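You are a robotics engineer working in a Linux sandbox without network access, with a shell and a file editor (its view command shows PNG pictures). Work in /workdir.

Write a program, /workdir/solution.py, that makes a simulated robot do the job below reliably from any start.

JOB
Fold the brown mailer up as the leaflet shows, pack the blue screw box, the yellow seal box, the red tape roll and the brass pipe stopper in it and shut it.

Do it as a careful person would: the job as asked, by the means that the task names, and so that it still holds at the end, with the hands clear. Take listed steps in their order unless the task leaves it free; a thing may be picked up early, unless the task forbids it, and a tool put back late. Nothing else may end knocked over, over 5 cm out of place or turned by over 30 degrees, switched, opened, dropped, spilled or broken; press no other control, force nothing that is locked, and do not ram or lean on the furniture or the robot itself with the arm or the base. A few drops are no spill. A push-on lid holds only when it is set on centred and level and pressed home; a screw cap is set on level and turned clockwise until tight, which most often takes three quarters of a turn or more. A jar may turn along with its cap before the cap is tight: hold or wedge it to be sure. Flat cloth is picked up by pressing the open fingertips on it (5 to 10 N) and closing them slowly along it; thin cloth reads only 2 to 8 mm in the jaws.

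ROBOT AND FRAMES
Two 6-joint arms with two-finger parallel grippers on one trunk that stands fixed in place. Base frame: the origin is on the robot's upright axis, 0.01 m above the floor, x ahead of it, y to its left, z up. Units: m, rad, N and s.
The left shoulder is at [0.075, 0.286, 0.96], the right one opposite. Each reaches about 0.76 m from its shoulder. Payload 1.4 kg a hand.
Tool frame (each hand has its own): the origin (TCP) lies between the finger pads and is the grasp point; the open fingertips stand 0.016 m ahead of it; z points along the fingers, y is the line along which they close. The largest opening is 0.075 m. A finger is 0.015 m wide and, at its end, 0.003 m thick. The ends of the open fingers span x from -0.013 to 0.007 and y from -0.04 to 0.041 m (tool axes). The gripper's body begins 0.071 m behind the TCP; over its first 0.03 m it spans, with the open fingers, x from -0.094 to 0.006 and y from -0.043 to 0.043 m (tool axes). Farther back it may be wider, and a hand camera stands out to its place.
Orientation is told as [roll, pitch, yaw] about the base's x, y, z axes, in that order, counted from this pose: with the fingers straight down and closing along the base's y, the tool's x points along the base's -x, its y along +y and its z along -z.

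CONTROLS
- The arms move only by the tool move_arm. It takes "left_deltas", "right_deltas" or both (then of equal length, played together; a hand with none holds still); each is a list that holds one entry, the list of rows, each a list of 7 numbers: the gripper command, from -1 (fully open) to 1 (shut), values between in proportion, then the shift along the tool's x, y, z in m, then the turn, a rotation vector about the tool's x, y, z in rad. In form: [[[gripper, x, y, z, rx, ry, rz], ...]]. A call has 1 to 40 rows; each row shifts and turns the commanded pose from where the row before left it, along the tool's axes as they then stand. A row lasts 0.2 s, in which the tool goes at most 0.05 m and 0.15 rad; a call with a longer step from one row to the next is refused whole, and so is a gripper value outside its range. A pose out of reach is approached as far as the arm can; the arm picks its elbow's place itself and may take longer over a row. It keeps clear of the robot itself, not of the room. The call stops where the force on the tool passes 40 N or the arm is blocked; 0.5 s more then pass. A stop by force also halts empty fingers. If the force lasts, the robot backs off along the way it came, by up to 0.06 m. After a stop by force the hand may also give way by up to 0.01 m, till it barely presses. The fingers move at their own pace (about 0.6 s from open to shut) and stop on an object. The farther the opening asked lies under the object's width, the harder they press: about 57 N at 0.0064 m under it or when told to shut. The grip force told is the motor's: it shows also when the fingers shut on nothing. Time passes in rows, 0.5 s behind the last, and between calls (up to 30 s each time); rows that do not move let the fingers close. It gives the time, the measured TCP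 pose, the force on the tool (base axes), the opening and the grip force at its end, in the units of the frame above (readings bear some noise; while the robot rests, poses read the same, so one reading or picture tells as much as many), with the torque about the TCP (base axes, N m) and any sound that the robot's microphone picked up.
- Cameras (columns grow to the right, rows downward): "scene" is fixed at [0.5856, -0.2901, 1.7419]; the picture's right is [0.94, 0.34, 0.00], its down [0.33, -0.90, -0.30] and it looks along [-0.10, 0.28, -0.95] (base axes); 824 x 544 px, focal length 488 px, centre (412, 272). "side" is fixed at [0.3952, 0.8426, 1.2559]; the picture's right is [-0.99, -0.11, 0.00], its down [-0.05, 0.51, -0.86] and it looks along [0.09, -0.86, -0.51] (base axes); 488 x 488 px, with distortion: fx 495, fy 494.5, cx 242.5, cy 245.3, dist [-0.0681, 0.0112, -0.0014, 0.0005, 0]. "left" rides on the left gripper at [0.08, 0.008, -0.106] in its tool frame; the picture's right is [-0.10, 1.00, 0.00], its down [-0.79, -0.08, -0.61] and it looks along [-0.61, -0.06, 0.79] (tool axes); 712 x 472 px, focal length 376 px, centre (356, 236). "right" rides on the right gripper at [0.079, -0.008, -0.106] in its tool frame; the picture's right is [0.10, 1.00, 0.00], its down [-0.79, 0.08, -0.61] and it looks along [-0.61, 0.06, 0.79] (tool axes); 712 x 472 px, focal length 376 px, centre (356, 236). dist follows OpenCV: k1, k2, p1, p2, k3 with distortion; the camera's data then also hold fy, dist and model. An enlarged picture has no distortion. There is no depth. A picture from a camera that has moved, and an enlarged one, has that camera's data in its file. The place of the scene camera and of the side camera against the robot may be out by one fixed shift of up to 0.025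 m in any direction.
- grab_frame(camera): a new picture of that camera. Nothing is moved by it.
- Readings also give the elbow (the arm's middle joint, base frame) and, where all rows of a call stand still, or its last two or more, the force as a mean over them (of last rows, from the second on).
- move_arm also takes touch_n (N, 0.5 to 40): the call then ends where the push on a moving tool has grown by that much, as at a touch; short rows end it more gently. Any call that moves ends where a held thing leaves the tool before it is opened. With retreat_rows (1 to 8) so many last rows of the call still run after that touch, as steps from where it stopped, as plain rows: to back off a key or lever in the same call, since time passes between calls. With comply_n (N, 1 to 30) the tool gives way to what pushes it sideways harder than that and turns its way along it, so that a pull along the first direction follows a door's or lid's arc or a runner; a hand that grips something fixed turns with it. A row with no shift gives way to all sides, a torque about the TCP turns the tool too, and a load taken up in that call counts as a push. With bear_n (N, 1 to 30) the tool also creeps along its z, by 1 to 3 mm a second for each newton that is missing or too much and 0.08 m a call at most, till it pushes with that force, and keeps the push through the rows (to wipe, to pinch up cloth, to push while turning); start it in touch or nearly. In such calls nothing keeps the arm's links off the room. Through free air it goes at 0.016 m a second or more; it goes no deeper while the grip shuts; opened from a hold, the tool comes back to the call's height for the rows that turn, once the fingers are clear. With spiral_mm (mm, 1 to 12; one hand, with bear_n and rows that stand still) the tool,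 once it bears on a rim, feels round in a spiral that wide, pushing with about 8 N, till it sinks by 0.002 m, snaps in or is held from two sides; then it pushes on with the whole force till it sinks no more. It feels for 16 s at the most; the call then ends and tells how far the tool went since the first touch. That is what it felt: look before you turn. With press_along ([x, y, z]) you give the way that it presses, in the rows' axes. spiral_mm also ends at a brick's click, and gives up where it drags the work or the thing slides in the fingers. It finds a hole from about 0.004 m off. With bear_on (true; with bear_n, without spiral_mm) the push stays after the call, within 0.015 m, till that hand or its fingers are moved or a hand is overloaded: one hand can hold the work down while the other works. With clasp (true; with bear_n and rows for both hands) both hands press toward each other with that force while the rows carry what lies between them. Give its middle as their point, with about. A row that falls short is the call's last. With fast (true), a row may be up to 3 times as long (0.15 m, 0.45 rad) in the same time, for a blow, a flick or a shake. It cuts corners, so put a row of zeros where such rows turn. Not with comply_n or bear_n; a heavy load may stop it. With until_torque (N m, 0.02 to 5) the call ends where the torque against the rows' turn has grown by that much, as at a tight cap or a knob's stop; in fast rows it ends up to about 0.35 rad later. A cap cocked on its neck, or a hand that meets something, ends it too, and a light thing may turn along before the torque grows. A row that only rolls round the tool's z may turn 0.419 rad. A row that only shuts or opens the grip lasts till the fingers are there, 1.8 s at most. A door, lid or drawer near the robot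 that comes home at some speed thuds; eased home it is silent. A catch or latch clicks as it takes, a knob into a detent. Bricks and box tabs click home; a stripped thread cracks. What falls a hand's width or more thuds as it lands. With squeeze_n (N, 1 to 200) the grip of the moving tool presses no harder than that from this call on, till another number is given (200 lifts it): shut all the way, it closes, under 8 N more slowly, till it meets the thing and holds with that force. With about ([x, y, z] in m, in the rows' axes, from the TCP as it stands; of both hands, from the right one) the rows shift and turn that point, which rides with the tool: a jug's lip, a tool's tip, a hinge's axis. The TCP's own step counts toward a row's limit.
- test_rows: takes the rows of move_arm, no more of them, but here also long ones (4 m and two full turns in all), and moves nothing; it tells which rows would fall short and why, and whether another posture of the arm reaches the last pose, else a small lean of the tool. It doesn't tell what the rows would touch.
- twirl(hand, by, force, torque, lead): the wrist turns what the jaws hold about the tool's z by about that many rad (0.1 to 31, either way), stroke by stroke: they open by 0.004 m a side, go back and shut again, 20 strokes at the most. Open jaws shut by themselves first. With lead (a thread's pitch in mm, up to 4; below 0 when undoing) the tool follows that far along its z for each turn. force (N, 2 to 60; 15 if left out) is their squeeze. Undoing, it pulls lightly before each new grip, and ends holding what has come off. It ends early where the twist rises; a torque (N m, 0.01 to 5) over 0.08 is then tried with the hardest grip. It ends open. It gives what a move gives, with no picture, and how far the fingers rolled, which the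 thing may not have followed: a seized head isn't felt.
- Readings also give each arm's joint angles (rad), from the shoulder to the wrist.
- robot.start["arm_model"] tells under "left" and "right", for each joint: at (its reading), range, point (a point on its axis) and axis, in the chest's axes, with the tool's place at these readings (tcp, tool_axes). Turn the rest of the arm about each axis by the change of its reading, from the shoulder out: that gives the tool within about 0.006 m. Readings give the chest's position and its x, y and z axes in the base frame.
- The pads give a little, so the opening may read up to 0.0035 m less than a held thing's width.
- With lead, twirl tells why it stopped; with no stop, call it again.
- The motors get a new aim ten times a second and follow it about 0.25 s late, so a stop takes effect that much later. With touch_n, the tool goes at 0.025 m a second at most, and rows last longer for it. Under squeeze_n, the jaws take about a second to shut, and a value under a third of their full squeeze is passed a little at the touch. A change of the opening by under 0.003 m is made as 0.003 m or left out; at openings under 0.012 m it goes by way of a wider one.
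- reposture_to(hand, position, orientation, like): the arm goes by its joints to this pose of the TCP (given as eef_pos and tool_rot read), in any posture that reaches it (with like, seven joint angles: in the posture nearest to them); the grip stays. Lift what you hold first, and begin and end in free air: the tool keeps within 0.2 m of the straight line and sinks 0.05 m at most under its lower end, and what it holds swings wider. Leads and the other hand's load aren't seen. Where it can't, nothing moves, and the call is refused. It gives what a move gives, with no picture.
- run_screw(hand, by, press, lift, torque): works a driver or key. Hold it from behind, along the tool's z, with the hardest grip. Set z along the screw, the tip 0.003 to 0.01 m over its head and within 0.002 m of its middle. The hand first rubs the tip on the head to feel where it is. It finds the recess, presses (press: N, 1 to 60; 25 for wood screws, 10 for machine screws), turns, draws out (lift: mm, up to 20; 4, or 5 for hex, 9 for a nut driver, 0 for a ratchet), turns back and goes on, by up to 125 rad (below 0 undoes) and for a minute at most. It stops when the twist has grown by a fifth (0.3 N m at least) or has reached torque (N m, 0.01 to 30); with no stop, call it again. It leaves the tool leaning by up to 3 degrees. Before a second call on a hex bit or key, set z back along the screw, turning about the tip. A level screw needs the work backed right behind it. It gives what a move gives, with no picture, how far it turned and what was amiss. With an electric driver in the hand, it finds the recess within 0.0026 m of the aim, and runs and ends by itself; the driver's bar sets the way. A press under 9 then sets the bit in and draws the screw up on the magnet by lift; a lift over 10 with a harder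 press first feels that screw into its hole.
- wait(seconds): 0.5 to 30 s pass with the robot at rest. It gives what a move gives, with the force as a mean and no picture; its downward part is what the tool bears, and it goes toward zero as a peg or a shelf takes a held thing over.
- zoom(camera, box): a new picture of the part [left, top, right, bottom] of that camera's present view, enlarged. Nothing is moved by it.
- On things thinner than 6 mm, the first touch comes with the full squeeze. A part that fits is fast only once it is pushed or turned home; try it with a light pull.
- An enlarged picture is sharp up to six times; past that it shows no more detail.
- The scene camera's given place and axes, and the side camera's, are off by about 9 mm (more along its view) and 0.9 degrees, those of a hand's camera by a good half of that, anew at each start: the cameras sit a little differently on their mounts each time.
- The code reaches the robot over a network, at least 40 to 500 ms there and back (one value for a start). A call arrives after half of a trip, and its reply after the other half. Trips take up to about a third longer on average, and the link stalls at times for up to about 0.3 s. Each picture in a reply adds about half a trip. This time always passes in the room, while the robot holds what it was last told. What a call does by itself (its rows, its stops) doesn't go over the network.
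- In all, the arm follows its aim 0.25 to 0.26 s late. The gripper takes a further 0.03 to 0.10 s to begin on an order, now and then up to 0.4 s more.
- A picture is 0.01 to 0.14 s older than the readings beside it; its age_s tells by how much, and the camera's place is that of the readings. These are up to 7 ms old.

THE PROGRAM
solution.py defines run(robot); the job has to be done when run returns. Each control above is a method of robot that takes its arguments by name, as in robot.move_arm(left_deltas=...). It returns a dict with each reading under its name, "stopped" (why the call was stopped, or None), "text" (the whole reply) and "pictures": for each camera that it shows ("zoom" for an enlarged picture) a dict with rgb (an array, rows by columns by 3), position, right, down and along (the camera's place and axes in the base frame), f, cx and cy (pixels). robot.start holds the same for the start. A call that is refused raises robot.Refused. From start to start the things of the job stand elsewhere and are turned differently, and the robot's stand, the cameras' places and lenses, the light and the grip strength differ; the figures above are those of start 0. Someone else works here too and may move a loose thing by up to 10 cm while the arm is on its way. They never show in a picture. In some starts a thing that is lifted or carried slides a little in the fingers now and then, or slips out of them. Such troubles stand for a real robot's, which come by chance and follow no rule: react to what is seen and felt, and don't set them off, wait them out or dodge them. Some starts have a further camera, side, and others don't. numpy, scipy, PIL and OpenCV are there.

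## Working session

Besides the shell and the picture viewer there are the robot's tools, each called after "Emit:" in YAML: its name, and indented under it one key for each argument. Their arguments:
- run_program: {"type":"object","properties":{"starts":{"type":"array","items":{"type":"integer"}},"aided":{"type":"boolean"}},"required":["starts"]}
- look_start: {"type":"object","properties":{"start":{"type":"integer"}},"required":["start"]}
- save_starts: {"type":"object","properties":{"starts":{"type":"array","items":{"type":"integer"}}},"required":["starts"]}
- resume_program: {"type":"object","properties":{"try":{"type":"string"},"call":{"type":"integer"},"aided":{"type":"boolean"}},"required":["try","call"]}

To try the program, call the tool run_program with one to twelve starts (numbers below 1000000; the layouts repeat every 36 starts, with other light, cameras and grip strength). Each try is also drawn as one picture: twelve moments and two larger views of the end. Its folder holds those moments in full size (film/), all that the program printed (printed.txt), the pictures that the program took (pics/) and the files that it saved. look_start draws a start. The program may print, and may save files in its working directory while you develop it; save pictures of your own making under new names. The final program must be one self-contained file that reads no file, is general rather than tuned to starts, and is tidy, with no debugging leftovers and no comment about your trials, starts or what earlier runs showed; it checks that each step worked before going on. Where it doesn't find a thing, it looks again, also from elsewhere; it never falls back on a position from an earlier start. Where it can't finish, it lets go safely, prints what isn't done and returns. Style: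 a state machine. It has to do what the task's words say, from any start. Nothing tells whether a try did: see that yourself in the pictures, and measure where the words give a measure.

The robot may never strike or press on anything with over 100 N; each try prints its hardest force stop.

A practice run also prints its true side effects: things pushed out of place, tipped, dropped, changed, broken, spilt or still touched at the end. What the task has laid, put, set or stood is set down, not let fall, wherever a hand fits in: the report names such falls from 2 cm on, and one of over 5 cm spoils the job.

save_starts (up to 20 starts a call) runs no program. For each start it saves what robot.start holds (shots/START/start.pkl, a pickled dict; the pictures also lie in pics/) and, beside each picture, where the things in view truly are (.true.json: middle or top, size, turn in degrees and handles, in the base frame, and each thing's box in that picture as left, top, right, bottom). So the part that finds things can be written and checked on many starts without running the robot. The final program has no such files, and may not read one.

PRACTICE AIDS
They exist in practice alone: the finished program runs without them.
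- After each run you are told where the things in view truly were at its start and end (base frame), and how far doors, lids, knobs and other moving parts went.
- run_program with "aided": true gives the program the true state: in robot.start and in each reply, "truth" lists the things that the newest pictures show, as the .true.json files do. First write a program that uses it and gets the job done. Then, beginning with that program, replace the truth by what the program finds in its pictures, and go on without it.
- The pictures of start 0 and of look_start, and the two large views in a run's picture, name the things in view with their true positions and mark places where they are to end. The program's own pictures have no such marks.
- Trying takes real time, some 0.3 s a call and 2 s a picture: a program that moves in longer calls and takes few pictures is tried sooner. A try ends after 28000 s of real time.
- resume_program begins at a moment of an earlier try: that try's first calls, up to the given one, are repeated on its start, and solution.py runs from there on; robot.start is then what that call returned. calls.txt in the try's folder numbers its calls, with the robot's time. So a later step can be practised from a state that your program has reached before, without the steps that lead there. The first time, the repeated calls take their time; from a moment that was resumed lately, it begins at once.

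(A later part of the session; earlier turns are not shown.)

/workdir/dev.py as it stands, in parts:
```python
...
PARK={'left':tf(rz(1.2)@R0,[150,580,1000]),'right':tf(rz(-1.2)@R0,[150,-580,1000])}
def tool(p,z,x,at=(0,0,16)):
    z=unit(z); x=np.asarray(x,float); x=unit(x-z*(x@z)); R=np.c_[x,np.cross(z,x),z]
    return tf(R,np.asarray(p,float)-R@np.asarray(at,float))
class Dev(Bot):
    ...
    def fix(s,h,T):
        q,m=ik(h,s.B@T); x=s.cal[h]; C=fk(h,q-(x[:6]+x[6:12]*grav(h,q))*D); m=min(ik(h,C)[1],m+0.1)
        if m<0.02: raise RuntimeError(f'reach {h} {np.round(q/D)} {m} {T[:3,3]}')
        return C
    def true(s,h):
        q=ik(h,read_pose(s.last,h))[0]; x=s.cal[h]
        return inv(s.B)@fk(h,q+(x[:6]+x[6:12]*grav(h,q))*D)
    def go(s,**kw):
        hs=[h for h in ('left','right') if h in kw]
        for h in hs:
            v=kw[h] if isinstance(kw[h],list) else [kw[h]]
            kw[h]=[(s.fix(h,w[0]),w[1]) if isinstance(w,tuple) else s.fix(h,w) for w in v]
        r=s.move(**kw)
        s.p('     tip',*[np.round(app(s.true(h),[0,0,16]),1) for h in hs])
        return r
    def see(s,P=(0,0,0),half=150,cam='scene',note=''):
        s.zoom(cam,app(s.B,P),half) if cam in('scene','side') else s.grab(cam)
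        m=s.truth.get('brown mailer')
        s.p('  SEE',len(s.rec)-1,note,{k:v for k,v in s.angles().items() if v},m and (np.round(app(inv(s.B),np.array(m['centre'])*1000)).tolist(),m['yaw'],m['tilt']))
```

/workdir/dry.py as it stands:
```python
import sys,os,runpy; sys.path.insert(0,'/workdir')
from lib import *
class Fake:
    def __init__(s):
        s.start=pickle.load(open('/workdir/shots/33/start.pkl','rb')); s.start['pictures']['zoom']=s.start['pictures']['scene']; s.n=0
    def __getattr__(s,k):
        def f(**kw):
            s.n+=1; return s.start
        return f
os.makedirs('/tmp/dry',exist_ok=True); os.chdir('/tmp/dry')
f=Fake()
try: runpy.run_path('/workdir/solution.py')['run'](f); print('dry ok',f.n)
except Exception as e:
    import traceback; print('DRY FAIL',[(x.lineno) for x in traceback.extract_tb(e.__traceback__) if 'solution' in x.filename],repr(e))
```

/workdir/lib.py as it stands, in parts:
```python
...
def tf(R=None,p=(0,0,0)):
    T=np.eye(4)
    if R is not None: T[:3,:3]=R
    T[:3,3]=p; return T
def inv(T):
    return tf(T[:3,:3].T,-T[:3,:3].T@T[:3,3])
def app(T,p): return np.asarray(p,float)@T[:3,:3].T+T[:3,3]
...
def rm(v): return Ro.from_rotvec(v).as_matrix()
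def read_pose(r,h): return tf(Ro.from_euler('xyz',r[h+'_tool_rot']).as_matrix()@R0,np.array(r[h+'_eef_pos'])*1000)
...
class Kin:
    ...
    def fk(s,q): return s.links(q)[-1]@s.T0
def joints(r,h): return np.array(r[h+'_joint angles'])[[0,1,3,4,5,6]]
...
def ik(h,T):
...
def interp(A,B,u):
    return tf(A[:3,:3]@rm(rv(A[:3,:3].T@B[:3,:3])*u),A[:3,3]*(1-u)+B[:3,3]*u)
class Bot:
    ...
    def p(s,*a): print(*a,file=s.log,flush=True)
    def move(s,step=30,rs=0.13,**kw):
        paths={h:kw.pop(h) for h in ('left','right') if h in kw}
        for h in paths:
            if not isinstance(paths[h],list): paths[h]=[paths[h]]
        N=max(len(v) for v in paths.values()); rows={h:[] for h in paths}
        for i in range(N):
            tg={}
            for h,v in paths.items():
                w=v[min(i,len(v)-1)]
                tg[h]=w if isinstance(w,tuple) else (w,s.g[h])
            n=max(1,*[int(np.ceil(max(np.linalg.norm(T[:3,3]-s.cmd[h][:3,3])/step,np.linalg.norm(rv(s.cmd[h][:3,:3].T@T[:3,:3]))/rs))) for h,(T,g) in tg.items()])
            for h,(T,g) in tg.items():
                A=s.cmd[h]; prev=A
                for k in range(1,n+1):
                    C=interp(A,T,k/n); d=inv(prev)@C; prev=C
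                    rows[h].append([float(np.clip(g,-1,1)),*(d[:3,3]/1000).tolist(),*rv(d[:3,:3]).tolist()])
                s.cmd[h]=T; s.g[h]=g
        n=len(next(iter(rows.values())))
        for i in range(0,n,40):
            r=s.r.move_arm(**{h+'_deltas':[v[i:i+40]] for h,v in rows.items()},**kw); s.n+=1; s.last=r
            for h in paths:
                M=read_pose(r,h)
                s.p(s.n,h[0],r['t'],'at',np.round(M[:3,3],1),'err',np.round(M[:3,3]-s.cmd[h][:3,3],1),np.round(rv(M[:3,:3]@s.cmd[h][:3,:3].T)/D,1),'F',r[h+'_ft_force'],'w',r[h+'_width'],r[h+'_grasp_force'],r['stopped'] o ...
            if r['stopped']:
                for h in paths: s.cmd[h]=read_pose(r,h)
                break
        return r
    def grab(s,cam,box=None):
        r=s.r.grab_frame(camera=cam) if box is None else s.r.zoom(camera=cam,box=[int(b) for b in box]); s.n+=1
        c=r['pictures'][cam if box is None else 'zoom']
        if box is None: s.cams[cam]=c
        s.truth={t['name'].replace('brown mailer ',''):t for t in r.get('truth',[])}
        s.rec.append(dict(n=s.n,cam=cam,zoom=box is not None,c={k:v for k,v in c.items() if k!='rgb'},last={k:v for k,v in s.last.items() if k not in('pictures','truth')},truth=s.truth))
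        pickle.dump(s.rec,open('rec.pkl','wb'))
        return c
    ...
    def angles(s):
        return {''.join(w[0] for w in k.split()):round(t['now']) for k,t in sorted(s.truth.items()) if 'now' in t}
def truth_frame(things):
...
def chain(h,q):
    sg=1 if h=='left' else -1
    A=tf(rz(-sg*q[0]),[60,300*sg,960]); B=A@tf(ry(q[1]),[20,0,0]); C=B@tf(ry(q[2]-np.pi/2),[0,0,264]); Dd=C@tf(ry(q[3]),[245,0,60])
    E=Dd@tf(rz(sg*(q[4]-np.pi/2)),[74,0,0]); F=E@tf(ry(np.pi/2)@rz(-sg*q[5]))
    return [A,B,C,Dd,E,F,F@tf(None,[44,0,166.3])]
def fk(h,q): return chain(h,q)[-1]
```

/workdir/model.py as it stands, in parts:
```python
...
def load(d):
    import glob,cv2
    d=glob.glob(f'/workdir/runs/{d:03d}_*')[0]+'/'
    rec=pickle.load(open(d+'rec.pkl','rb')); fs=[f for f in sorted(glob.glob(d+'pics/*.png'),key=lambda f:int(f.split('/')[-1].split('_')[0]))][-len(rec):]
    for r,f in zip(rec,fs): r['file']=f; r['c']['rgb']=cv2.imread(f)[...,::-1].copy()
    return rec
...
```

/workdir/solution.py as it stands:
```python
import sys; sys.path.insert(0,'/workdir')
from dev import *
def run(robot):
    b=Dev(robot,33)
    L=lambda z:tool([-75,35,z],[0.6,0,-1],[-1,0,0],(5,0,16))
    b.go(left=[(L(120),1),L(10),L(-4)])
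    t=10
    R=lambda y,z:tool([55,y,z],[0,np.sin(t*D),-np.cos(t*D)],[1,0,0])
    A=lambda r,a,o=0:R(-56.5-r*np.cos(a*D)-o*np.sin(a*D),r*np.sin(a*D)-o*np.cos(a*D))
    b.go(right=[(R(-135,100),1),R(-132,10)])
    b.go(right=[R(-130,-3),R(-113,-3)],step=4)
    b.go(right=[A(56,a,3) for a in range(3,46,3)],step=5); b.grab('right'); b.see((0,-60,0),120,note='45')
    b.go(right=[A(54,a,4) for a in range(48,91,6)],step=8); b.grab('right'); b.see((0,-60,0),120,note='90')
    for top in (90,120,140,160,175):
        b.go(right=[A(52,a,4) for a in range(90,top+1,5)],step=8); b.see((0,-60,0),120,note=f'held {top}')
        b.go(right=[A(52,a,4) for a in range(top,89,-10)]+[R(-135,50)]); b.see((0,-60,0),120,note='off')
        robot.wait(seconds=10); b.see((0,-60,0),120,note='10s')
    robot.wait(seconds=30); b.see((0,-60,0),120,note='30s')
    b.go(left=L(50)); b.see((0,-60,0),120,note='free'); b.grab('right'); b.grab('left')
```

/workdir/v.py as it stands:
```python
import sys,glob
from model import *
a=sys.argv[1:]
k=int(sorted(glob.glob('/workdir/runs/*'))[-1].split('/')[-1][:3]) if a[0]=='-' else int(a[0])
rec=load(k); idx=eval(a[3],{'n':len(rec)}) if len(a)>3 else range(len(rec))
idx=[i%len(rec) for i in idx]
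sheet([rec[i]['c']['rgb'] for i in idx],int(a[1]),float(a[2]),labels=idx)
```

Emit:
resume_program:
  try: "006_start33"
  call: 1
  aided: true

```text
start 33: the program ran to its end; ended at 130 s after 45 calls; force stops 0; side effects: none; picture: runs/011_start33/film.png
truly, at the start (base frame, m): brown mailer middle [0.355, 0.037, 0.753], turned -67.0 degrees; blue screw box middle [0.567, -0.235, 0.764], turned 122.0 degrees; brown mailer inside top [0.359, 0.039, 0.755], turned -67.0 degrees; yellow seal box middle [0.546, -0.317, 0.764], turned 122.0 degrees; red tape roll middle [0.655, -0.261, 0.764], turned 118.0 degrees; brass pipe stopper middle [0.627, -0.192, 0.766], turned 118.0 degrees; brown mailer front wall middle [0.274, 0.002, 0.753], turned to 0.0 degrees (shut 90.0, open 0.0); brown mailer left front ear middle [0.23, 0.109, 0.753], turned to -0.0 degrees (shut 90.0, open 0.0); brown mailer left outer wall middle [0.306, 0.153, 0.753], turned to -0.0 degrees (shut 90.0, open 0.0); brown mailer left wall top middle [0.292, 0.186, 0.753], turned to 0.0 degrees (shut 90.0, open 0.0); brown mailer right front ear middle [0.32, -0.103, 0.753], turned to -0.0 degrees (shut 90.0, open 0.0); brown mailer back wall middle [0.438, 0.072, 0.753], turned to -0.0 degrees (shut 90.0, open 0.0); brown mailer left inner wall middle [0.279, 0.219, 0.753], turned to 0.0 degrees (shut 90.0, open 0.0); brown mailer left back ear middle [0.391, 0.177, 0.753], turned to 0.0 degrees (shut 90.0, open 0.0); brown mailer right outer wall middle [0.405, -0.079, 0.753], turned to -0.0 degrees (shut 90.0, open 0.0); brown mailer right inner wall middle [0.432, -0.145, 0.753], turned to 0.0 degrees (shut 90.0, open 0.0)
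truly, at the end (base frame, m): brown mailer middle [0.356, 0.036, 0.753], turned -67.0 degrees; blue screw box middle [0.567, -0.235, 0.764], turned 122.0 degrees; brown mailer inside top [0.36, 0.038, 0.755], turned -67.0 degrees; yellow seal box middle [0.546, -0.317, 0.764], turned 122.0 degrees; red tape roll middle [0.655, -0.261, 0.764], turned 118.0 degrees; brass pipe stopper middle [0.627, -0.192, 0.766], turned 118.0 degrees; brown mailer left outer wall middle [0.307, 0.152, 0.753], turned to 0.0 degrees (shut 90.0, open 0.0); brown mailer left back ear middle [0.392, 0.176, 0.753], turned to 0.0 degrees (shut 90.0, open 0.0); brown mailer left wall top middle [0.293, 0.186, 0.753], turned to -0.0 degrees (shut 90.0, open 0.0); brown mailer back wall middle [0.438, 0.071, 0.753], turned to 0.0 degrees (shut 90.0, open 0.0); brown mailer left inner wall middle [0.279, 0.218, 0.753], turned to -0.0 degrees (shut 90.0, open 0.0); brown mailer left front ear middle [0.231, 0.108, 0.753], turned to 0.0 degrees (shut 90.0, open 0.0); brown mailer left lid wing middle [0.478, 0.203, 0.753], turned to 0.0 degrees (shut 90.0, open 0.0); brown mailer front wall middle [0.274, 0.002, 0.753], turned to -0.0 degrees (shut 90.0, open 0.0); brown mailer lid middle [0.519, 0.105, 0.753], turned to -0.0 degrees (shut 90.0, open 0.0); brown mailer right back ear middle [0.481, -0.036, 0.753], turned to -0.0 degrees (shut 90.0, open 0.0)
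truly, parts that move: brown mailer front wall turns from 90 (shut) to 0 (open) degrees: 0 at the start, 0 to 0 on the way, -0 at the end; brown mailer left front ear turns from 90 (shut) to 0 (open) degrees: -0 at the start, -0 to -0 on the way, 0 at the end; brown mailer left outer wall turns from 90 (shut) to 0 (open) degrees: -0 at the start, -0 to -0 on the way, 0 at the end; brown mailer left wall top turns from 90 (shut) to 0 (open) degrees: 0 at the start, 0 to 0 on the way, -0 at the end; brown mailer right front ear turns from 90 (shut) to 0 (open) degrees: -0 at the start, -0 to -0 on the way, -0 at the end; brown mailer back wall turns from 90 (shut) to 0 (open) degrees: -0 at the start, -0 to -0 on the way, 0 at the end; brown mailer left inner wall turns from 90 (shut) to 0 (open) degrees: 0 at the start, 0 to 0 on the way, -0 at the end; brown mailer left back ear turns from 90 (shut) to 0 (open) degrees: 0 at the start, 0 to 0 on the way, 0 at the end
```

```bash
cd /workdir && ./lg | tail -n +6 ; python3 v.py - 4 0.5 "[0,1,2,3,10,16,-3,-2]"
```

```text
 tip [ 270.9 -303.2 160.6]
4 r 18.9 err [-106.3 -275.6 154.5] [-8.1 -4.7 98.3] F [1.1, -0.7, -0.3] w 0.0 35.3 
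 tip [ 256. -309.3 195.5]
 SEE 1 45 {} ([0.0, 0.0, 0.0], -67.0, 0)
7 r 20.2 err [-141.6 -289.1 136.4] [-8.2 -4.5 98.3] F [0.6, -0.6, 0.8] w 0.0 35.8 
 tip [ 253.8 -308.9 194.4]
 SEE 3 90 {} ([0.0, 0.0, 0.0], -67.0, 0)
10 r 21.4 err [-141.6 -288.6 137.3] [-8.2 -4.5 98.2] F [-0.9, -0.4, -0.1] w 0.0 35.0 
 tip [ 253.4 -308.7 193.3]
 SEE 4 held 90 {} ([0.0, 0.0, 0.0], -67.0, 0)
12 r 22.9 err [ -32.9 -321.3 144.8] [-8.2 -5. 98. ] F [0.1, 0.2, -0.4] w 0.0 34.8 
 tip [ 327.7 -297.3 196.8]
 SEE 5 off {} ([0.0, 0.0, 0.0], -67.0, 0)
 SEE 6 10s {} ([0.0, 0.0, 0.0], -67.0, 0)
15 r 37.0 err [-169.4 -293.4 138.7] [-8.5 -4.4 98.3] F [-0.6, 0.6, 1.0] w 0.0 35.1 
 tip [ 246.5 -309.4 190.1]
 SEE 7 held 120 {} ([0.0, 0.0, 0.0], -67.0, 0)
17 r 39.2 err [ -21.5 -336.3 149.5] [-8.1 -5.1 98. ] F [0.4, 0.3, -0.1] w 0.0 35.7 
 tip [ 346.1 -292.9 201.2]
 SEE 8 off {} ([0.0, 0.0, 0.0], -67.0, 0)
 SEE 9 10s {} ([0.0, 0.0, 0.0], -67.0, 0)
20 r 54.4 err [-184.3 -295.6 145.7] [-8.3 -4.2 98.3] F [-0.2, -0.2, 0.7] w 0.0 35.0 
 tip [ 242.4 -309.3 186.7]
 SEE 10 held 140 {} ([0.0, 0.0, 0.0], -67.0, 0)
22 r 57.0 err [ -17.5 -345.4 157.6] [-8.2 -5. 98. ] F [-0.9, 1.4, -0.4] w 0.0 35.3 
 tip [ 356.2 -292.9 209.1]
 SEE 11 off {} ([0.0, 0.0, 0.0], -67.0, 0)
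 SEE 12 10s {} ([0.0, 0.0, 0.0], -67.0, 0)
25 r 72.7 err [-194.1 -300.1 160.7] [-8.4 -4.5 98.4] F [0.2, -1.0, 1.1] w 0.0 35.9 
 tip [ 242.6 -309.7 186.8]
 SEE 13 held 160 {} ([0.0, 0.0, 0.0], -67.0, 0)
27 r 73.9 err [ -76.6 -250.3 136.2] [-8.4 -4.8 98.1] F [0.3, 0.7, -0.2] w 0.0 35.4 
 tip [ 244.8 -309.2 189.4]
 SEE 14 off {} ([0.0, 0.0, 0.0], -67.0, 0)
 SEE 15 10s {} ([0.0, 0.0, 0.0], -67.0, 0)
30 r 85.7 err [-196.7 -301.9 175. ] [-8.4 -4.5 98.3] F [0.5, -1.1, -0.1] w 0.0 35.1 
 tip [ 243.2 -308.8 188.1]
 SEE 16 held 175 {} ([0.0, 0.0, 0.0], -67.0, 0)
32 r 86.9 err [ -76.6 -249.2 135.7] [-8.3 -4.9 98.3] F [-0.6, 0.2, -0.8] w 0.0 35.1 
 tip [ 243.8 -308.7 188.9]
 SEE 17 off {} ([0.0, 0.0, 0.0], -67.0, 0)
 SEE 18 10s {} ([1.0, 0.0, 0.0], -67.0, 0)
 SEE 19 30s {} ([1.0, 0.0, 0.0], -67.0, 0)
36 l 129.6 err [ 0.5 -0.9 0.1] [-0.4 0.1 0.1] F [0.5, -0.8, -0.6] w 0.0 34.8 
 tip [-69.7 35. 52.7]
 SEE 20 free {} ([1.0, 0.0, 0.0], -67.0, 0)
```

View /workdir/pics/m.png

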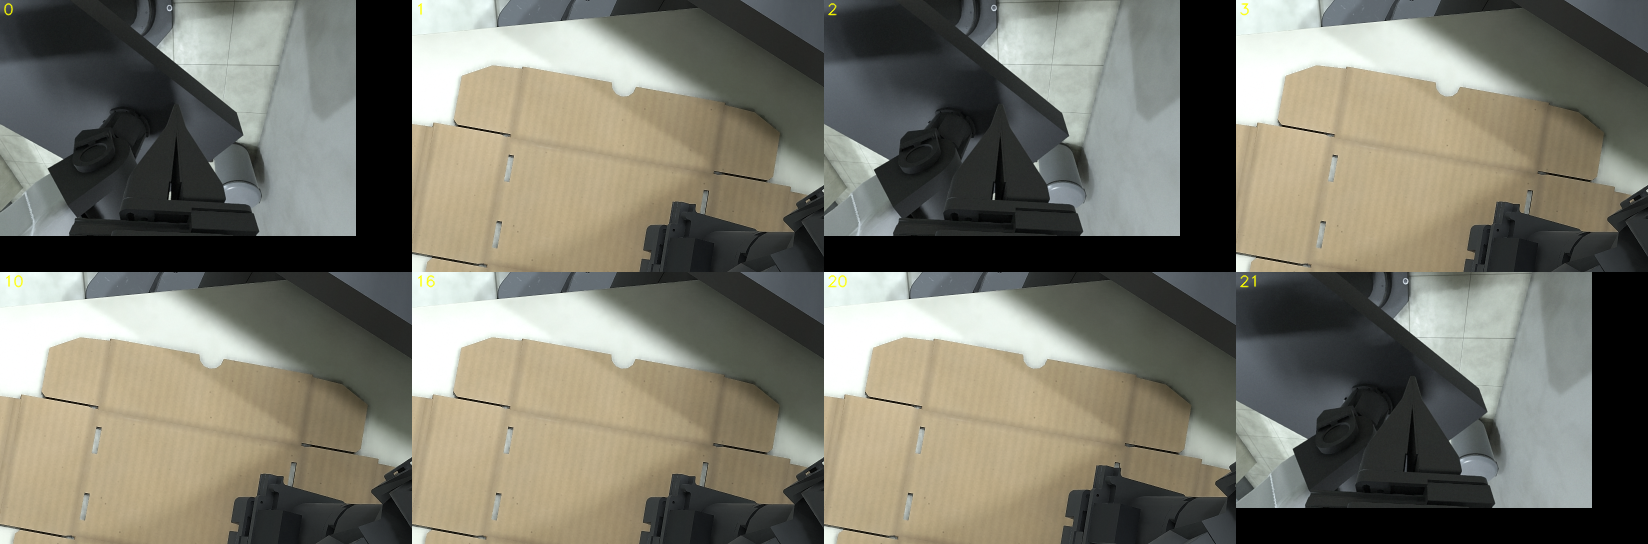

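```bash
cd /workdir; head -6 runs/011_start33/log.txt | cut -c1-400; python3 - <<'E'
from dev import *
import json
B=truth_frame(json.load(open('/workdir/shots/33/pics/000_scene.true.json'))['things'])
T=B@tool([55,-135,100],[0,np.sin(10*D),-np.cos(10*D)],[1,0,0])
for u in np.linspace(0,1,8):
    C=interp(PARK['right'],T,u); print(np.round(C[:3,3]),np.round(ik('right',C)[0]/D),np.round(app(C,[89,0,-118])))
E
```

```text
1 l 9.8 at [356.6 117.9 773. ] err [ 1.5 -0.6  5.1] [-0.5 -0.1  0.2] F [-1.6, 2.7, 10.6] w 0.0 35.1 
     tip [-69.5  36.1   3.6]
2 r 12.6 at [ 193.9 -349.   942.9] err [ -55.4 -287.8  162.3] [-8.2 -4.3 98.6] F [-0.6, -0.1, 0.7] w 0.0 35.4 
     tip [ 288.2 -302.3  174.8]
3 r 15.2 at [ 186.4 -333.7  928.5] err [ -80.3 -280.2  160.7] [-8.1 -4.5 98.2] F [0.0, 0.3, -0.8] w 0.0 35.3 
     tip [ 270.9 -303.2  160.6]
[ 150. -580. 1000.] [-72.  15.  83.  82.  90.  -3.] [ 118. -497. 1118.]
[ 164. -507.  981.] [-68.   2. 103.  77.  90.  26.] [ 171. -423. 1102.]
[ 179. -434.  963.] [-62. -13. 121.  76.  88.  57.] [ 222. -365. 1086.]
[ 193. -360.  944.] [-48. -29. 136.  77.  85.  97.] [ 262. -322. 1069.]
[ 207. -287.  925.] [ -9. -43. 145.  75.  83. 162.] [ 287. -287. 1049.]
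[ 222. -214.  906.] [  38.  -35.  147.   59.   88. -126.] [ 295. -252. 1029.]
[ 236. -141.  888.] [ 55. -12. 138.  45.  93. -84.] [ 286. -211. 1007.]
[250. -68. 869.] [ 61.  10. 121.  41.  96. -53.] [ 266. -157.  985.]
```

```bash
cd /workdir && python3 - <<'E'
s=open('dev.py').read()
s=s.replace("""    def see(""","""    def travel(s,**kw):
        out={}
        for h,w in kw.items():
            T,g=w if isinstance(w,tuple) else (w,s.g[h])
            qa,qb=ik(h,s.cmd[h])[0],ik(h,s.fix(h,T))[0]
            out[h]=[(fk(h,qa+(qb-qa)*u),g) for u in np.linspace(0,1,13)[1:]]
        return s.move(step=45,**out)
    def see(""")
s=s.replace("""        r=s.move(**kw)
        s.p(""","""        r=s.move(**kw)
        if s.last['t']>0 and any(np.linalg.norm(read_pose(r,h)[:3,3]-s.cmd[h][:3,3])>45 for h in hs): raise SystemExit('off track')
        s.p(""")
open('dev.py','w').write(s)
s=open('solution.py').read()
s=s.replace("b.go(left=[(L(120),1),L(10),L(-4)])","b.travel(left=(L(80),1)); b.go(left=[L(10),L(-4)])").replace("b.go(right=[(R(-135,100),1),R(-132,10)])","b.travel(right=(R(-135,100),1)); b.go(right=R(-132,10))")
open('solution.py','w').write(s)
E
python3 dry.py
```

```text
dry ok 47
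```

Emit:
resume_program:
  try: "006_start33"
  call: 1
  aided: true

```text
start 33: the program ran to its end; ended at 150 s after 47 calls; force stops 0; side effects: none; picture: runs/012_start33/film.png
truly, at the start (base frame, m): brown mailer middle [0.355, 0.037, 0.753], turned -67.0 degrees; blue screw box middle [0.567, -0.235, 0.764], turned 122.0 degrees; brown mailer inside top [0.359, 0.039, 0.755], turned -67.0 degrees; yellow seal box middle [0.546, -0.317, 0.764], turned 122.0 degrees; red tape roll middle [0.655, -0.261, 0.764], turned 118.0 degrees; brass pipe stopper middle [0.627, -0.192, 0.766], turned 118.0 degrees; brown mailer front wall middle [0.274, 0.002, 0.753], turned to 0.0 degrees (shut 90.0, open 0.0); brown mailer left front ear middle [0.23, 0.109, 0.753], turned to -0.0 degrees (shut 90.0, open 0.0); brown mailer left outer wall middle [0.306, 0.153, 0.753], turned to -0.0 degrees (shut 90.0, open 0.0); brown mailer left wall top middle [0.292, 0.186, 0.753], turned to 0.0 degrees (shut 90.0, open 0.0); brown mailer right front ear middle [0.32, -0.103, 0.753], turned to -0.0 degrees (shut 90.0, open 0.0); brown mailer back wall middle [0.438, 0.072, 0.753], turned to -0.0 degrees (shut 90.0, open 0.0); brown mailer left inner wall middle [0.279, 0.219, 0.753], turned to 0.0 degrees (shut 90.0, open 0.0); brown mailer left back ear middle [0.391, 0.177, 0.753], turned to 0.0 degrees (shut 90.0, open 0.0); brown mailer right outer wall middle [0.405, -0.079, 0.753], turned to -0.0 degrees (shut 90.0, open 0.0); brown mailer right inner wall middle [0.432, -0.145, 0.753], turned to 0.0 degrees (shut 90.0, open 0.0)
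truly, at the end (base frame, m): brown mailer middle [0.357, 0.036, 0.753], turned -67.0 degrees; blue screw box middle [0.567, -0.235, 0.764], turned 122.0 degrees; brown mailer inside top [0.361, 0.037, 0.755], turned -67.0 degrees; yellow seal box middle [0.546, -0.317, 0.764], turned 122.0 degrees; red tape roll middle [0.655, -0.261, 0.764], turned 118.0 degrees; brass pipe stopper middle [0.627, -0.192, 0.766], turned 118.0 degrees; brown mailer left outer wall middle [0.307, 0.151, 0.753], turned to 0.0 degrees (shut 90.0, open 0.0); brown mailer left back ear middle [0.392, 0.176, 0.753], turned to 0.0 degrees (shut 90.0, open 0.0); brown mailer front wall middle [0.276, 0.001, 0.753], turned to -0.0 degrees (shut 90.0, open 0.0); brown mailer right front ear middle [0.322, -0.105, 0.753], turned to 0.0 degrees (shut 90.0, open 0.0); brown mailer left wall top middle [0.293, 0.184, 0.753], turned to -0.0 degrees (shut 90.0, open 0.0); brown mailer back wall middle [0.439, 0.071, 0.753], turned to -0.0 degrees (shut 90.0, open 0.0); brown mailer left inner wall middle [0.279, 0.217, 0.753], turned to 0.0 degrees (shut 90.0, open 0.0); brown mailer left front ear middle [0.231, 0.107, 0.753], turned to 0.0 degrees (shut 90.0, open 0.0); brown mailer left lid wing middle [0.477, 0.203, 0.753], turned to 0.0 degrees (shut 90.0, open 0.0); brown mailer right outer wall middle [0.407, -0.08, 0.753], turned to 0.0 degrees (shut 90.0, open 0.0)
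truly, parts that move: brown mailer front wall turns from 90 (shut) to 0 (open) degrees: 0 at the start, 0 to 0 on the way, -0 at the end; brown mailer left front ear turns from 90 (shut) to 0 (open) degrees: -0 at the start, -0 to -0 on the way, 0 at the end; brown mailer left outer wall turns from 90 (shut) to 0 (open) degrees: -0 at the start, -0 to -0 on the way, 0 at the end; brown mailer left wall top turns from 90 (shut) to 0 (open) degrees: 0 at the start, 0 to 0 on the way, -0 at the end; brown mailer right front ear turns from 90 (shut) to 0 (open) degrees: -0 at the start, -0 to -0 on the way, 0 at the end; brown mailer back wall turns from 90 (shut) to 0 (open) degrees: -0 at the start, -0 to -0 on the way, -0 at the end; brown mailer left inner wall turns from 90 (shut) to 0 (open) degrees: 0 at the start, 0 to 0 on the way, 0 at the end; brown mailer left back ear turns from 90 (shut) to 0 (open) degrees: 0 at the start, 0 to 0 on the way, 0 at the end
```

```bash
cd /workdir && ./lg | tail -n +6 | cut -c1-110; python3 v.py - 4 0.5 "[0,1,2,3,10,16,-3,-2]"
```

```text
 tip [ 54.6 -130.8 11.1]
5 r 22.9 err [-12. -7.2 1.9] [-1.3 3.3 -0.9] F [-8.3, 1.7, 14.8] w 0.0 35.0 
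 tip [ 56.7 -127.9 -0.9]
6 r 26.6 err [ 0.9 0.2 -0.1] [ 0.3 0.3 -0.3] F [0.0, -0.6, 0.5] w 0.0 34.7 
 tip [ 55.2 -97.5 37.3]
 SEE 1 45 {} ([1.0, 1.0, 0.0], -67.0, 0)
9 r 29.1 err [ 2.8 -0.5 1.4] [ 0.1 -0.1 -0.3] F [-0.8, -0.5, 0.7] w 0.0 35.2 
 tip [ 56.7 -58.3 55.3]
 SEE 3 90 {} ([1.0, 1.0, 0.0], -67.0, 0)
12 r 30.2 err [ 2.6 -0.7 1.5] [ 0.1 -0. -0.4] F [-0.8, 0.0, 0.2] w 0.0 35.6 
 tip [ 56.8 -58.5 53.4]
 SEE 4 held 90 {} ([1.0, 1.0, 0.0], -67.0, 0)
14 r 31.8 err [0.6 0.9 0.2] [ 0. 0.1 -0.1] F [0.1, 1.7, -0.6] w 0.0 35.5 
 tip [ 54.5 -134.3 50.1]
 SEE 5 off {} ([1.0, 1.0, 0.0], -67.0, 0)
 SEE 6 10s {} ([2.0, 1.0, 0.0], -67.0, 0)
17 r 46.6 err [ 2.4 -0.4 1.6] [ 0.1 -0.2 -0.5] F [-1.4, -1.0, 0.6] w 0.0 35.5 
 tip [ 56.4 -32. 48.5]
 SEE 7 held 120 {} ([2.0, 1.0, 0.0], -67.0, 0)
19 r 48.7 err [ 0.7 -0.3 0.1] [-0.2 0.3 -0.2] F [0.4, 1.2, -0.1] w 0.0 35.8 
 tip [ 55.6 -134.7 50.1]
 SEE 8 off {} ([2.0, 1.0, 0.0], -67.0, 0)
 SEE 9 10s {} ([2.0, 1.0, 0.0], -67.0, 0)
22 r 64.3 err [ 1.8 -1.2 1.1] [-0.1 -0.1 -0.5] F [-0.1, 0.0, 0.5] w 0.0 35.5 
 tip [ 56.9 -18.2 37.5]
 SEE 10 held 140 {} ([2.0, 1.0, 0.0], -67.0, 0)
24 r 66.9 err [ 0.3 -0.9 -0.6] [-0.2 0. -0.1] F [0.4, 0.5, -0.5] w 0.0 35.4 
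 tip [ 56.1 -135.2 49.4]
 SEE 11 off {} ([2.0, 1.0, 0.0], -67.0, 0)
 SEE 12 10s {} ([2.0, 1.0, 0.0], -67.0, 0)
27 r 83.2 err [ 0.2 -2. 1.1] [-0.5 0.2 -0.4] F [-1.2, -1.8, 0.9] w 0.0 35.7 
 tip [57.1 -9.9 22.6]
 SEE 13 held 160 {} ([2.0, 1.0, 0.0], -67.0, 0)
29 r 86.2 err [ 0.9 0.7 -0.4] [-0.1 0.3 -0.2] F [0.8, 0.8, -1.0] w 0.0 35.3 
 tip [ 54.8 -134.1 49.5]
 SEE 14 off {} ([2.0, 1.0, 0.0], -67.0, 0)
 SEE 15 10s {} ([2.0, 1.0, 0.0], -67.0, 0)
32 r 103.2 err [-0.2 -2.9 0.3] [-0.6 0.1 -0.4] F [-1.5, -1.2, 0.2] w 0.0 35.6 
 tip [57.8 -6.6 8.8]
 SEE 16 held 175 {} ([2.0, 1.0, 0.0], -67.0, 0)
34 r 106.4 err [ 0.2 -0.2 0. ] [-0.5 0. -0.4] F [1.1, 0.7, -0.4] w 0.0 35.4 
 tip [ 55.5 -135.1 50. ]
 SEE 17 off {} ([2.0, 1.0, 0.0], -67.0, 0)
 SEE 18 10s {} ([2.0, 1.0, 0.0], -67.0, 0)
 SEE 19 30s {} ([2.0, 1.0, 0.0], -67.0, 0)
38 l 149.1 err [ 0.1 -0.7 0.8] [-0.2 0.3 0.2] F [0.1, 0.2, -1.0] w 0.0 34.3 
 tip [-70.1 34.8 53.4]
 SEE 20 free {} ([2.0, 1.0, 0.0], -67.0, 0)
```

View /workdir/pics/m.png

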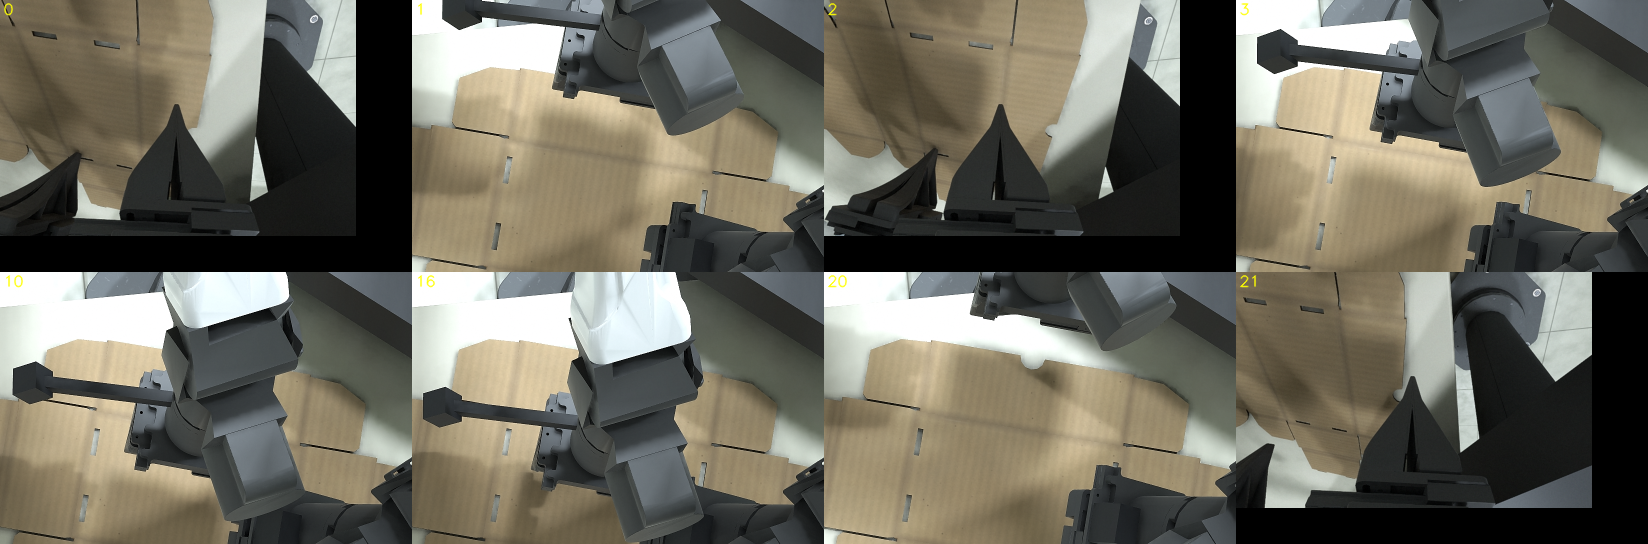

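```bash
cd /workdir && cat >> lib.py <<'E'
def jac(h,q,at=(0,0,0)):
    L=chain(h,q); sg=1 if h=='left' else -1; p=app(L[-1],at)
    ax=[-sg*L[0][:3,2],L[1][:3,1],L[2][:3,1],L[3][:3,1],sg*L[4][:3,2],-sg*L[5][:3,2]]
    return np.array([np.r_[np.cross(a,p-l[:3,3])/1000,a] for a,l in zip(ax,L)]).T
E
python3 - <<'E'
from dev import *
np.set_printoptions(precision=2,suppress=True,linewidth=200)
import json
B=truth_frame(json.load(open('/workdir/shots/33/pics/000_scene.true.json'))['things'])
class S(Dev):
    def __init__(s): s.B=B; s.cal=pickle.load(open('cal33.pkl','rb'))
s=S(); t=40*D
rec=pickle.load(open('runs/008_start33/rec.pkl','rb'))
def rep(h,T,r):
    qc=ik(h,s.fix(h,T))[0]; q=joints(r,h); tau=jac(h,q).T@np.r_[r[h+'_ft_force'],r[h+'_wrist_torque']]
    print((q-qc)/D,tau,tau/(q-qc))
for x,r in zip((232,228,225,222,218,210,200),rec[::2]):
    rep('right',tool([x,0,-2],[-np.sin(t),0,-np.cos(t)],[0,-1,0]),r['last'])
for r in rec[::6]: rep('left',tool([0,0,-4],[0.3,0,-1],[-1,-.4,0]),r['last'])
C=s.fix('right',tool([55,-113,-3],[0,np.sin(10*D),-np.cos(10*D)],[1,0,0]))
M=tf(rm(np.array([-1.3,3.3,-.9])*D)@C[:3,:3],C[:3,3]+[-12,-7.2,1.9]); q=ik('right',M)[0]; dq=q-ik('right',C)[0]; tau=jac('right',q,(0,0,16))[:3].T@[-8.3,1.7,14.8]; print(dq/D,tau,tau/dq)
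E
```

```text
[-0.23  0.69 -1.19  0.75  0.17 -0.01] [-0.08  0.12 -0.2  -0.31  0.08 -0.09] [ 19.62   9.75   9.88 -23.83  25.73 355.55]
[-0.4   0.77 -1.33  0.76  0.29 -0.17] [-0.77 -0.03 -0.04 -0.03  0.24 -0.08] [109.36  -2.16   1.86  -2.22  47.57  26.21]
[-0.52  0.54 -1.1   0.27  0.5  -0.36] [-1.5  -0.68 -0.41 -0.02  0.38 -0.09] [164.76 -71.88  21.57  -4.72  43.7   14.17]
[-0.58  0.54 -1.49  0.58  1.1  -0.62] [-2.58 -1.66 -1.42 -0.46  0.57 -0.18] [ 253.98 -177.92   54.67  -45.59   29.68   16.36]
[-0.76  0.4  -1.56  0.45  1.67 -0.78] [-3.52 -2.12 -1.84 -0.61  0.8  -0.2 ] [ 265.62 -302.86   67.84  -78.1    27.26   14.75]
[-1.07  0.04 -1.56  0.38  3.33 -1.13] [-4.84 -4.49 -3.08 -0.46  0.85 -0.22] [  260.26 -6985.6    113.32   -68.9     14.61    10.89]
[-1.39 -0.3  -1.49  0.25  4.85 -1.57] [-6.94 -5.92 -3.77 -0.28  1.43 -0.31] [ 286.08 1123.36  144.78  -64.21   16.91   11.44]
[-0.13 -0.74 -0.46  0.96  0.17  0.42] [-0.33 -3.49 -1.44  0.31  0.03 -0.01] [140.93 271.08 179.5   18.31   8.75  -1.79]
[-0.13 -0.74 -0.46  0.96  0.17  0.42] [-0.17 -3.26 -1.29  0.3  -0.1   0.05] [ 70.8  252.71 160.31  18.15 -34.73   6.35]
[-0.13 -0.74 -0.46  1.19  0.06  0.42] [-0.13 -2.63 -1.06  0.24 -0.1   0.04] [ 54.09 203.79 131.52  11.55 -96.57   6.02]
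[ 0.06 -0.7  -0.24  3.85 -2.01  1.27] [ 2.33 -3.68 -1.31  0.65 -0.74  0.22] [2089.29  299.72  310.63    9.66   21.06    9.97]
```

```bash
cd /workdir && python3 - <<'E'
s=open('dev.py').read()
s=s.replace("""    def true(s,h):""","""    def push(s,h,T,F,at=(0,0,16)):
        q=ik(h,s.B@T)[0]
        return inv(s.B)@fk(h,q+jac(h,q,at)[:3].T@(s.B[:3,:3]@np.asarray(F,float))/KJ)
    def tip(s,h,at=(0,0,16)): return app(s.true(h),at)
    def true(s,h):""").replace("PARK={","KJ=np.array([220,220,180,11,12,10.])\nPARK={")
open('dev.py','w').write(s)
E
cat > solution.py <<'E'
import sys; sys.path.insert(0,'/workdir')
from dev import *
def run(robot):
    b=Dev(robot,33)
    L=lambda z:tool([-75,35,z],[0.6,0,-1],[-1,0,0],(5,0,16))
    b.travel(left=(L(80),1)); b.go(left=[L(10),L(-4)])
    t=0
    R=lambda y,z:tool([55,y,z],[0,np.sin(t*D),-np.cos(t*D)],[1,0,0])
    A=lambda r,a,o=0:R(-56.5-r*np.cos(a*D)-o*np.sin(a*D),r*np.sin(a*D)-o*np.cos(a*D))
    F=lambda fr,ft,a:[0,fr*np.cos(a*D)+ft*np.sin(a*D),-fr*np.sin(a*D)+ft*np.cos(a*D)]
    b.travel(right=(R(-135,100),1)); b.go(right=R(-128,10))
    b.go(right=b.push('right',R(-128,-1.5),[0,0,-6]),step=4); z=float(np.clip(b.tip('right')[2],-5,5))
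    b.go(right=R(-126,z+1),step=4)
    b.go(right=b.push('right',R(-123,z+1),[0,3,0]),step=4); b.grab('right',[220,90,490,270])
    for k in (3,9,15):
        b.go(right=[b.push('right',A(66.5,a,1),F(3,1,a)) for a in (k,k+3)],step=5); b.see((0,-60,0),120,note=str(k+3))
    b.go(right=[b.push('right',A(66.5,a,1),F(3,1,a)) for a in range(21,46,3)],step=5); b.grab('right'); b.see((0,-60,0),120,note='45')
    if b.angles().get('fw',99)<10: return
    b.go(right=[A(54,a,4) for a in range(48,91,6)],step=8); b.grab('right'); b.see((0,-60,0),120,note='90')
    for top in (90,120,140,160,175):
        b.go(right=[A(52,a,4) for a in range(90,top+1,5)],step=8); b.see((0,-60,0),120,note=f'held {top}')
        b.go(right=[A(52,a,4) for a in range(top,29,-10)]); b.see((0,-60,0),120,note='off')
        robot.wait(seconds=10); b.see((0,-60,0),120,note='10s')
    robot.wait(seconds=30); b.see((0,-60,0),120,note='30s')
    b.go(left=L(50)); b.see((0,-60,0),120,note='free'); b.grab('right'); b.grab('left')
E
python3 dry.py
```

```text
dry ok 56
```

Emit:
resume_program:
  try: "006_start33"
  call: 1
  aided: true

```text
start 33: the program ran to its end; ended at 31 s after 17 calls; force stops 0; side effects: order box is still touched; picture: runs/013_start33/film.png
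truly, at the start (base frame, m): brown mailer middle [0.355, 0.037, 0.753], turned -67.0 degrees; blue screw box middle [0.567, -0.235, 0.764], turned 122.0 degrees; brown mailer inside top [0.359, 0.039, 0.755], turned -67.0 degrees; yellow seal box middle [0.546, -0.317, 0.764], turned 122.0 degrees; red tape roll middle [0.655, -0.261, 0.764], turned 118.0 degrees; brass pipe stopper middle [0.627, -0.192, 0.766], turned 118.0 degrees; brown mailer front wall middle [0.274, 0.002, 0.753], turned to 0.0 degrees (shut 90.0, open 0.0); brown mailer left front ear middle [0.23, 0.109, 0.753], turned to -0.0 degrees (shut 90.0, open 0.0); brown mailer left outer wall middle [0.306, 0.153, 0.753], turned to -0.0 degrees (shut 90.0, open 0.0); brown mailer left wall top middle [0.292, 0.186, 0.753], turned to 0.0 degrees (shut 90.0, open 0.0); brown mailer right front ear middle [0.32, -0.103, 0.753], turned to -0.0 degrees (shut 90.0, open 0.0); brown mailer back wall middle [0.438, 0.072, 0.753], turned to -0.0 degrees (shut 90.0, open 0.0); brown mailer left inner wall middle [0.279, 0.219, 0.753], turned to 0.0 degrees (shut 90.0, open 0.0); brown mailer left back ear middle [0.391, 0.177, 0.753], turned to 0.0 degrees (shut 90.0, open 0.0); brown mailer right outer wall middle [0.405, -0.079, 0.753], turned to -0.0 degrees (shut 90.0, open 0.0); brown mailer right inner wall middle [0.432, -0.145, 0.753], turned to 0.0 degrees (shut 90.0, open 0.0)
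truly, at the end (base frame, m): brown mailer middle [0.359, 0.036, 0.753], turned -65.0 degrees; blue screw box middle [0.567, -0.235, 0.764], turned 122.0 degrees; brown mailer inside top [0.363, 0.038, 0.755], turned -65.0 degrees; yellow seal box middle [0.546, -0.317, 0.764], turned 122.0 degrees; red tape roll middle [0.655, -0.261, 0.764], turned 118.0 degrees; brass pipe stopper middle [0.627, -0.192, 0.766], turned 118.0 degrees; brown mailer left outer wall middle [0.307, 0.151, 0.753], turned to 0.0 degrees (shut 90.0, open 0.0); brown mailer left back ear middle [0.391, 0.177, 0.753], turned to 0.0 degrees (shut 90.0, open 0.0); brown mailer front wall middle [0.278, 0.0, 0.754], turned to 1.3 degrees (shut 90.0, open 0.0); brown mailer right front ear middle [0.327, -0.105, 0.754], turned to 0.0 degrees (shut 90.0, open 0.0); brown mailer left wall top middle [0.292, 0.184, 0.753], turned to -0.0 degrees (shut 90.0, open 0.0); brown mailer back wall middle [0.44, 0.074, 0.753], turned to 0.0 degrees (shut 90.0, open 0.0); brown mailer left inner wall middle [0.277, 0.216, 0.753], turned to -0.0 degrees (shut 90.0, open 0.0); brown mailer left front ear middle [0.232, 0.105, 0.754], turned to 0.0 degrees (shut 90.0, open 0.0); brown mailer right outer wall middle [0.412, -0.078, 0.753], turned to 0.0 degrees (shut 90.0, open 0.0); brown mailer left lid wing middle [0.476, 0.206, 0.753], turned to 0.0 degrees (shut 90.0, open 0.0)
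truly, parts that move: brown mailer front wall turns from 90 (shut) to 0 (open) degrees: 0 at the start, 0 to 1.3 on the way, 1.3 at the end; brown mailer left front ear turns from 90 (shut) to 0 (open) degrees: -0 at the start, -0 to -0 on the way, 0 at the end; brown mailer left outer wall turns from 90 (shut) to 0 (open) degrees: -0 at the start, -0 to -0 on the way, 0 at the end; brown mailer left wall top turns from 90 (shut) to 0 (open) degrees: 0 at the start, 0 to 0 on the way, -0 at the end; brown mailer right front ear turns from 90 (shut) to 0 (open) degrees: -0 at the start, -0 to -0 on the way, 0 at the end; brown mailer back wall turns from 90 (shut) to 0 (open) degrees: -0 at the start, -0 to -0 on the way, 0 at the end; brown mailer left inner wall turns from 90 (shut) to 0 (open) degrees: 0 at the start, 0 to 0 on the way, -0 at the end; brown mailer left back ear turns from 90 (shut) to 0 (open) degrees: 0 at the start, 0 to 0 on the way, 0 at the end
```

```bash
cd /workdir && ./lg | tail -n +7 | sed -E 's/ w 0.0 [0-9.]+//' | cut -c1-110 | awk '/^[0-9]/{printf "\n"}{printf "%s",$0}'; python3 v.py - 4 0.5 "[0,4,6,-2]"
```

```text
5 r 21.9 err [3.1 0.1 3.8] [-0.2 -0.4 -0.2] F [-0.2, 1.6, 13.1]  tip [ 53.9 -127.5 -1.7]
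6 r 22.9 err [ 0.8 -0.1 0.8] [ 0.1 0.4 -0.2] F [0.0, -0.5, 0.9]  tip [ 55.4 -125.5 0.1]
7 r 24.7 err [ -7.8 -12.5 -0.6] [-2.5 2.6 -1.1] F [-2.3, -1.6, -0.4]  tip [ 58. -117.5 0.9]
9 r 25.9 err [ 0.2 -2.3 -0.8] [-0.5 0.6 -0.5] F [0.6, -0.7, 0.2]  tip [ 52. -104.6 7.5] SEE 1 6 {'fw': 1} ([2.0, 3.0, 0.0], -65.0, 0)
11 r 27.1 err [ 1.6 0.3 -0.9] [ 0.1 0.2 -0.3] F [0.4, 0.6, -0.5]  tip [ 49.9 -101. 14. ] SEE 2 12 {'fw': 1} ([2.0, 3.0, 0.0], -65.0, 0)
13 r 28.3 err [ 1.8 0.2 -1. ] [ 0. 0.2 -0.3] F [-0.4, 0.3, -0.6]  tip [ 50. -99.2 20.5] SEE 3 18 {'fw': 1} ([2.0, 3.0, 0.0], -65.0, 0)
15 r 30.9 err [ 2.5 -0.5 0.2] [-0.1 -0.1 -0.5] F [0.6, 0.7, -0.1]  tip [ 51.3 -85.6 46.9] SEE 5 45 {'fw': 1} ([2.0, 3.0, 0.0], -65.0, 0)
```

View /workdir/pics/m.png

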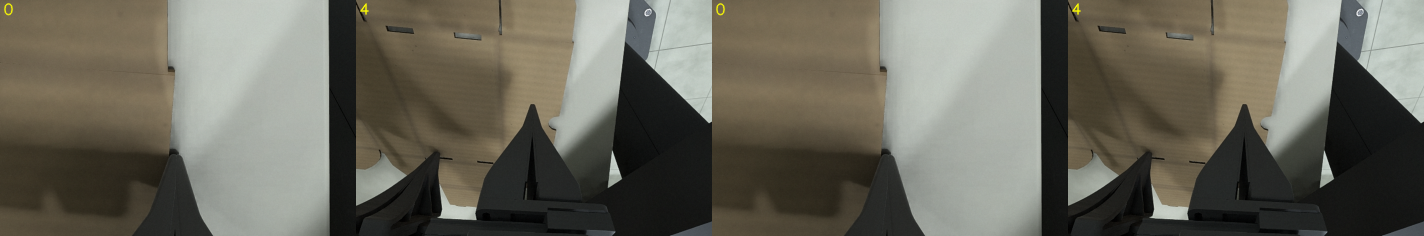

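```bash
cd /workdir && python3 - <<'E'
s=open('solution.py').read()
s=s.replace("L=lambda z:tool([-75,35,z]","L=lambda z,x=55:tool([x,35,z]")
s=s.replace("""    b.go(right=R(-126,z+1),step=4)
    b.go(right=b.push('right',R(-123,z+1),[0,3,0]),step=4)""","""    b.go(right=R(-126,z-0.5),step=4)
    b.go(right=b.push('right',R(-123,z-.5),[0,3,0]),step=4)""")
s=s.replace("A(66.5,a,1),F(3,1,a)) for a in (k,k+3)","A(66.5,a,2),F(3,0.5,a)) for a in (k,k+3)").replace("A(66.5,a,1),F(3,1,a)","A(66.5,a,2),F(3,0.5,a)")
s=s.replace("    for top in","    b.go(left=[L(20),L(20,-75),L(-4,-75)])\n    for top in")
open('solution.py','w').write(s)
E
python3 dry.py
```

```text
dry ok 57
```

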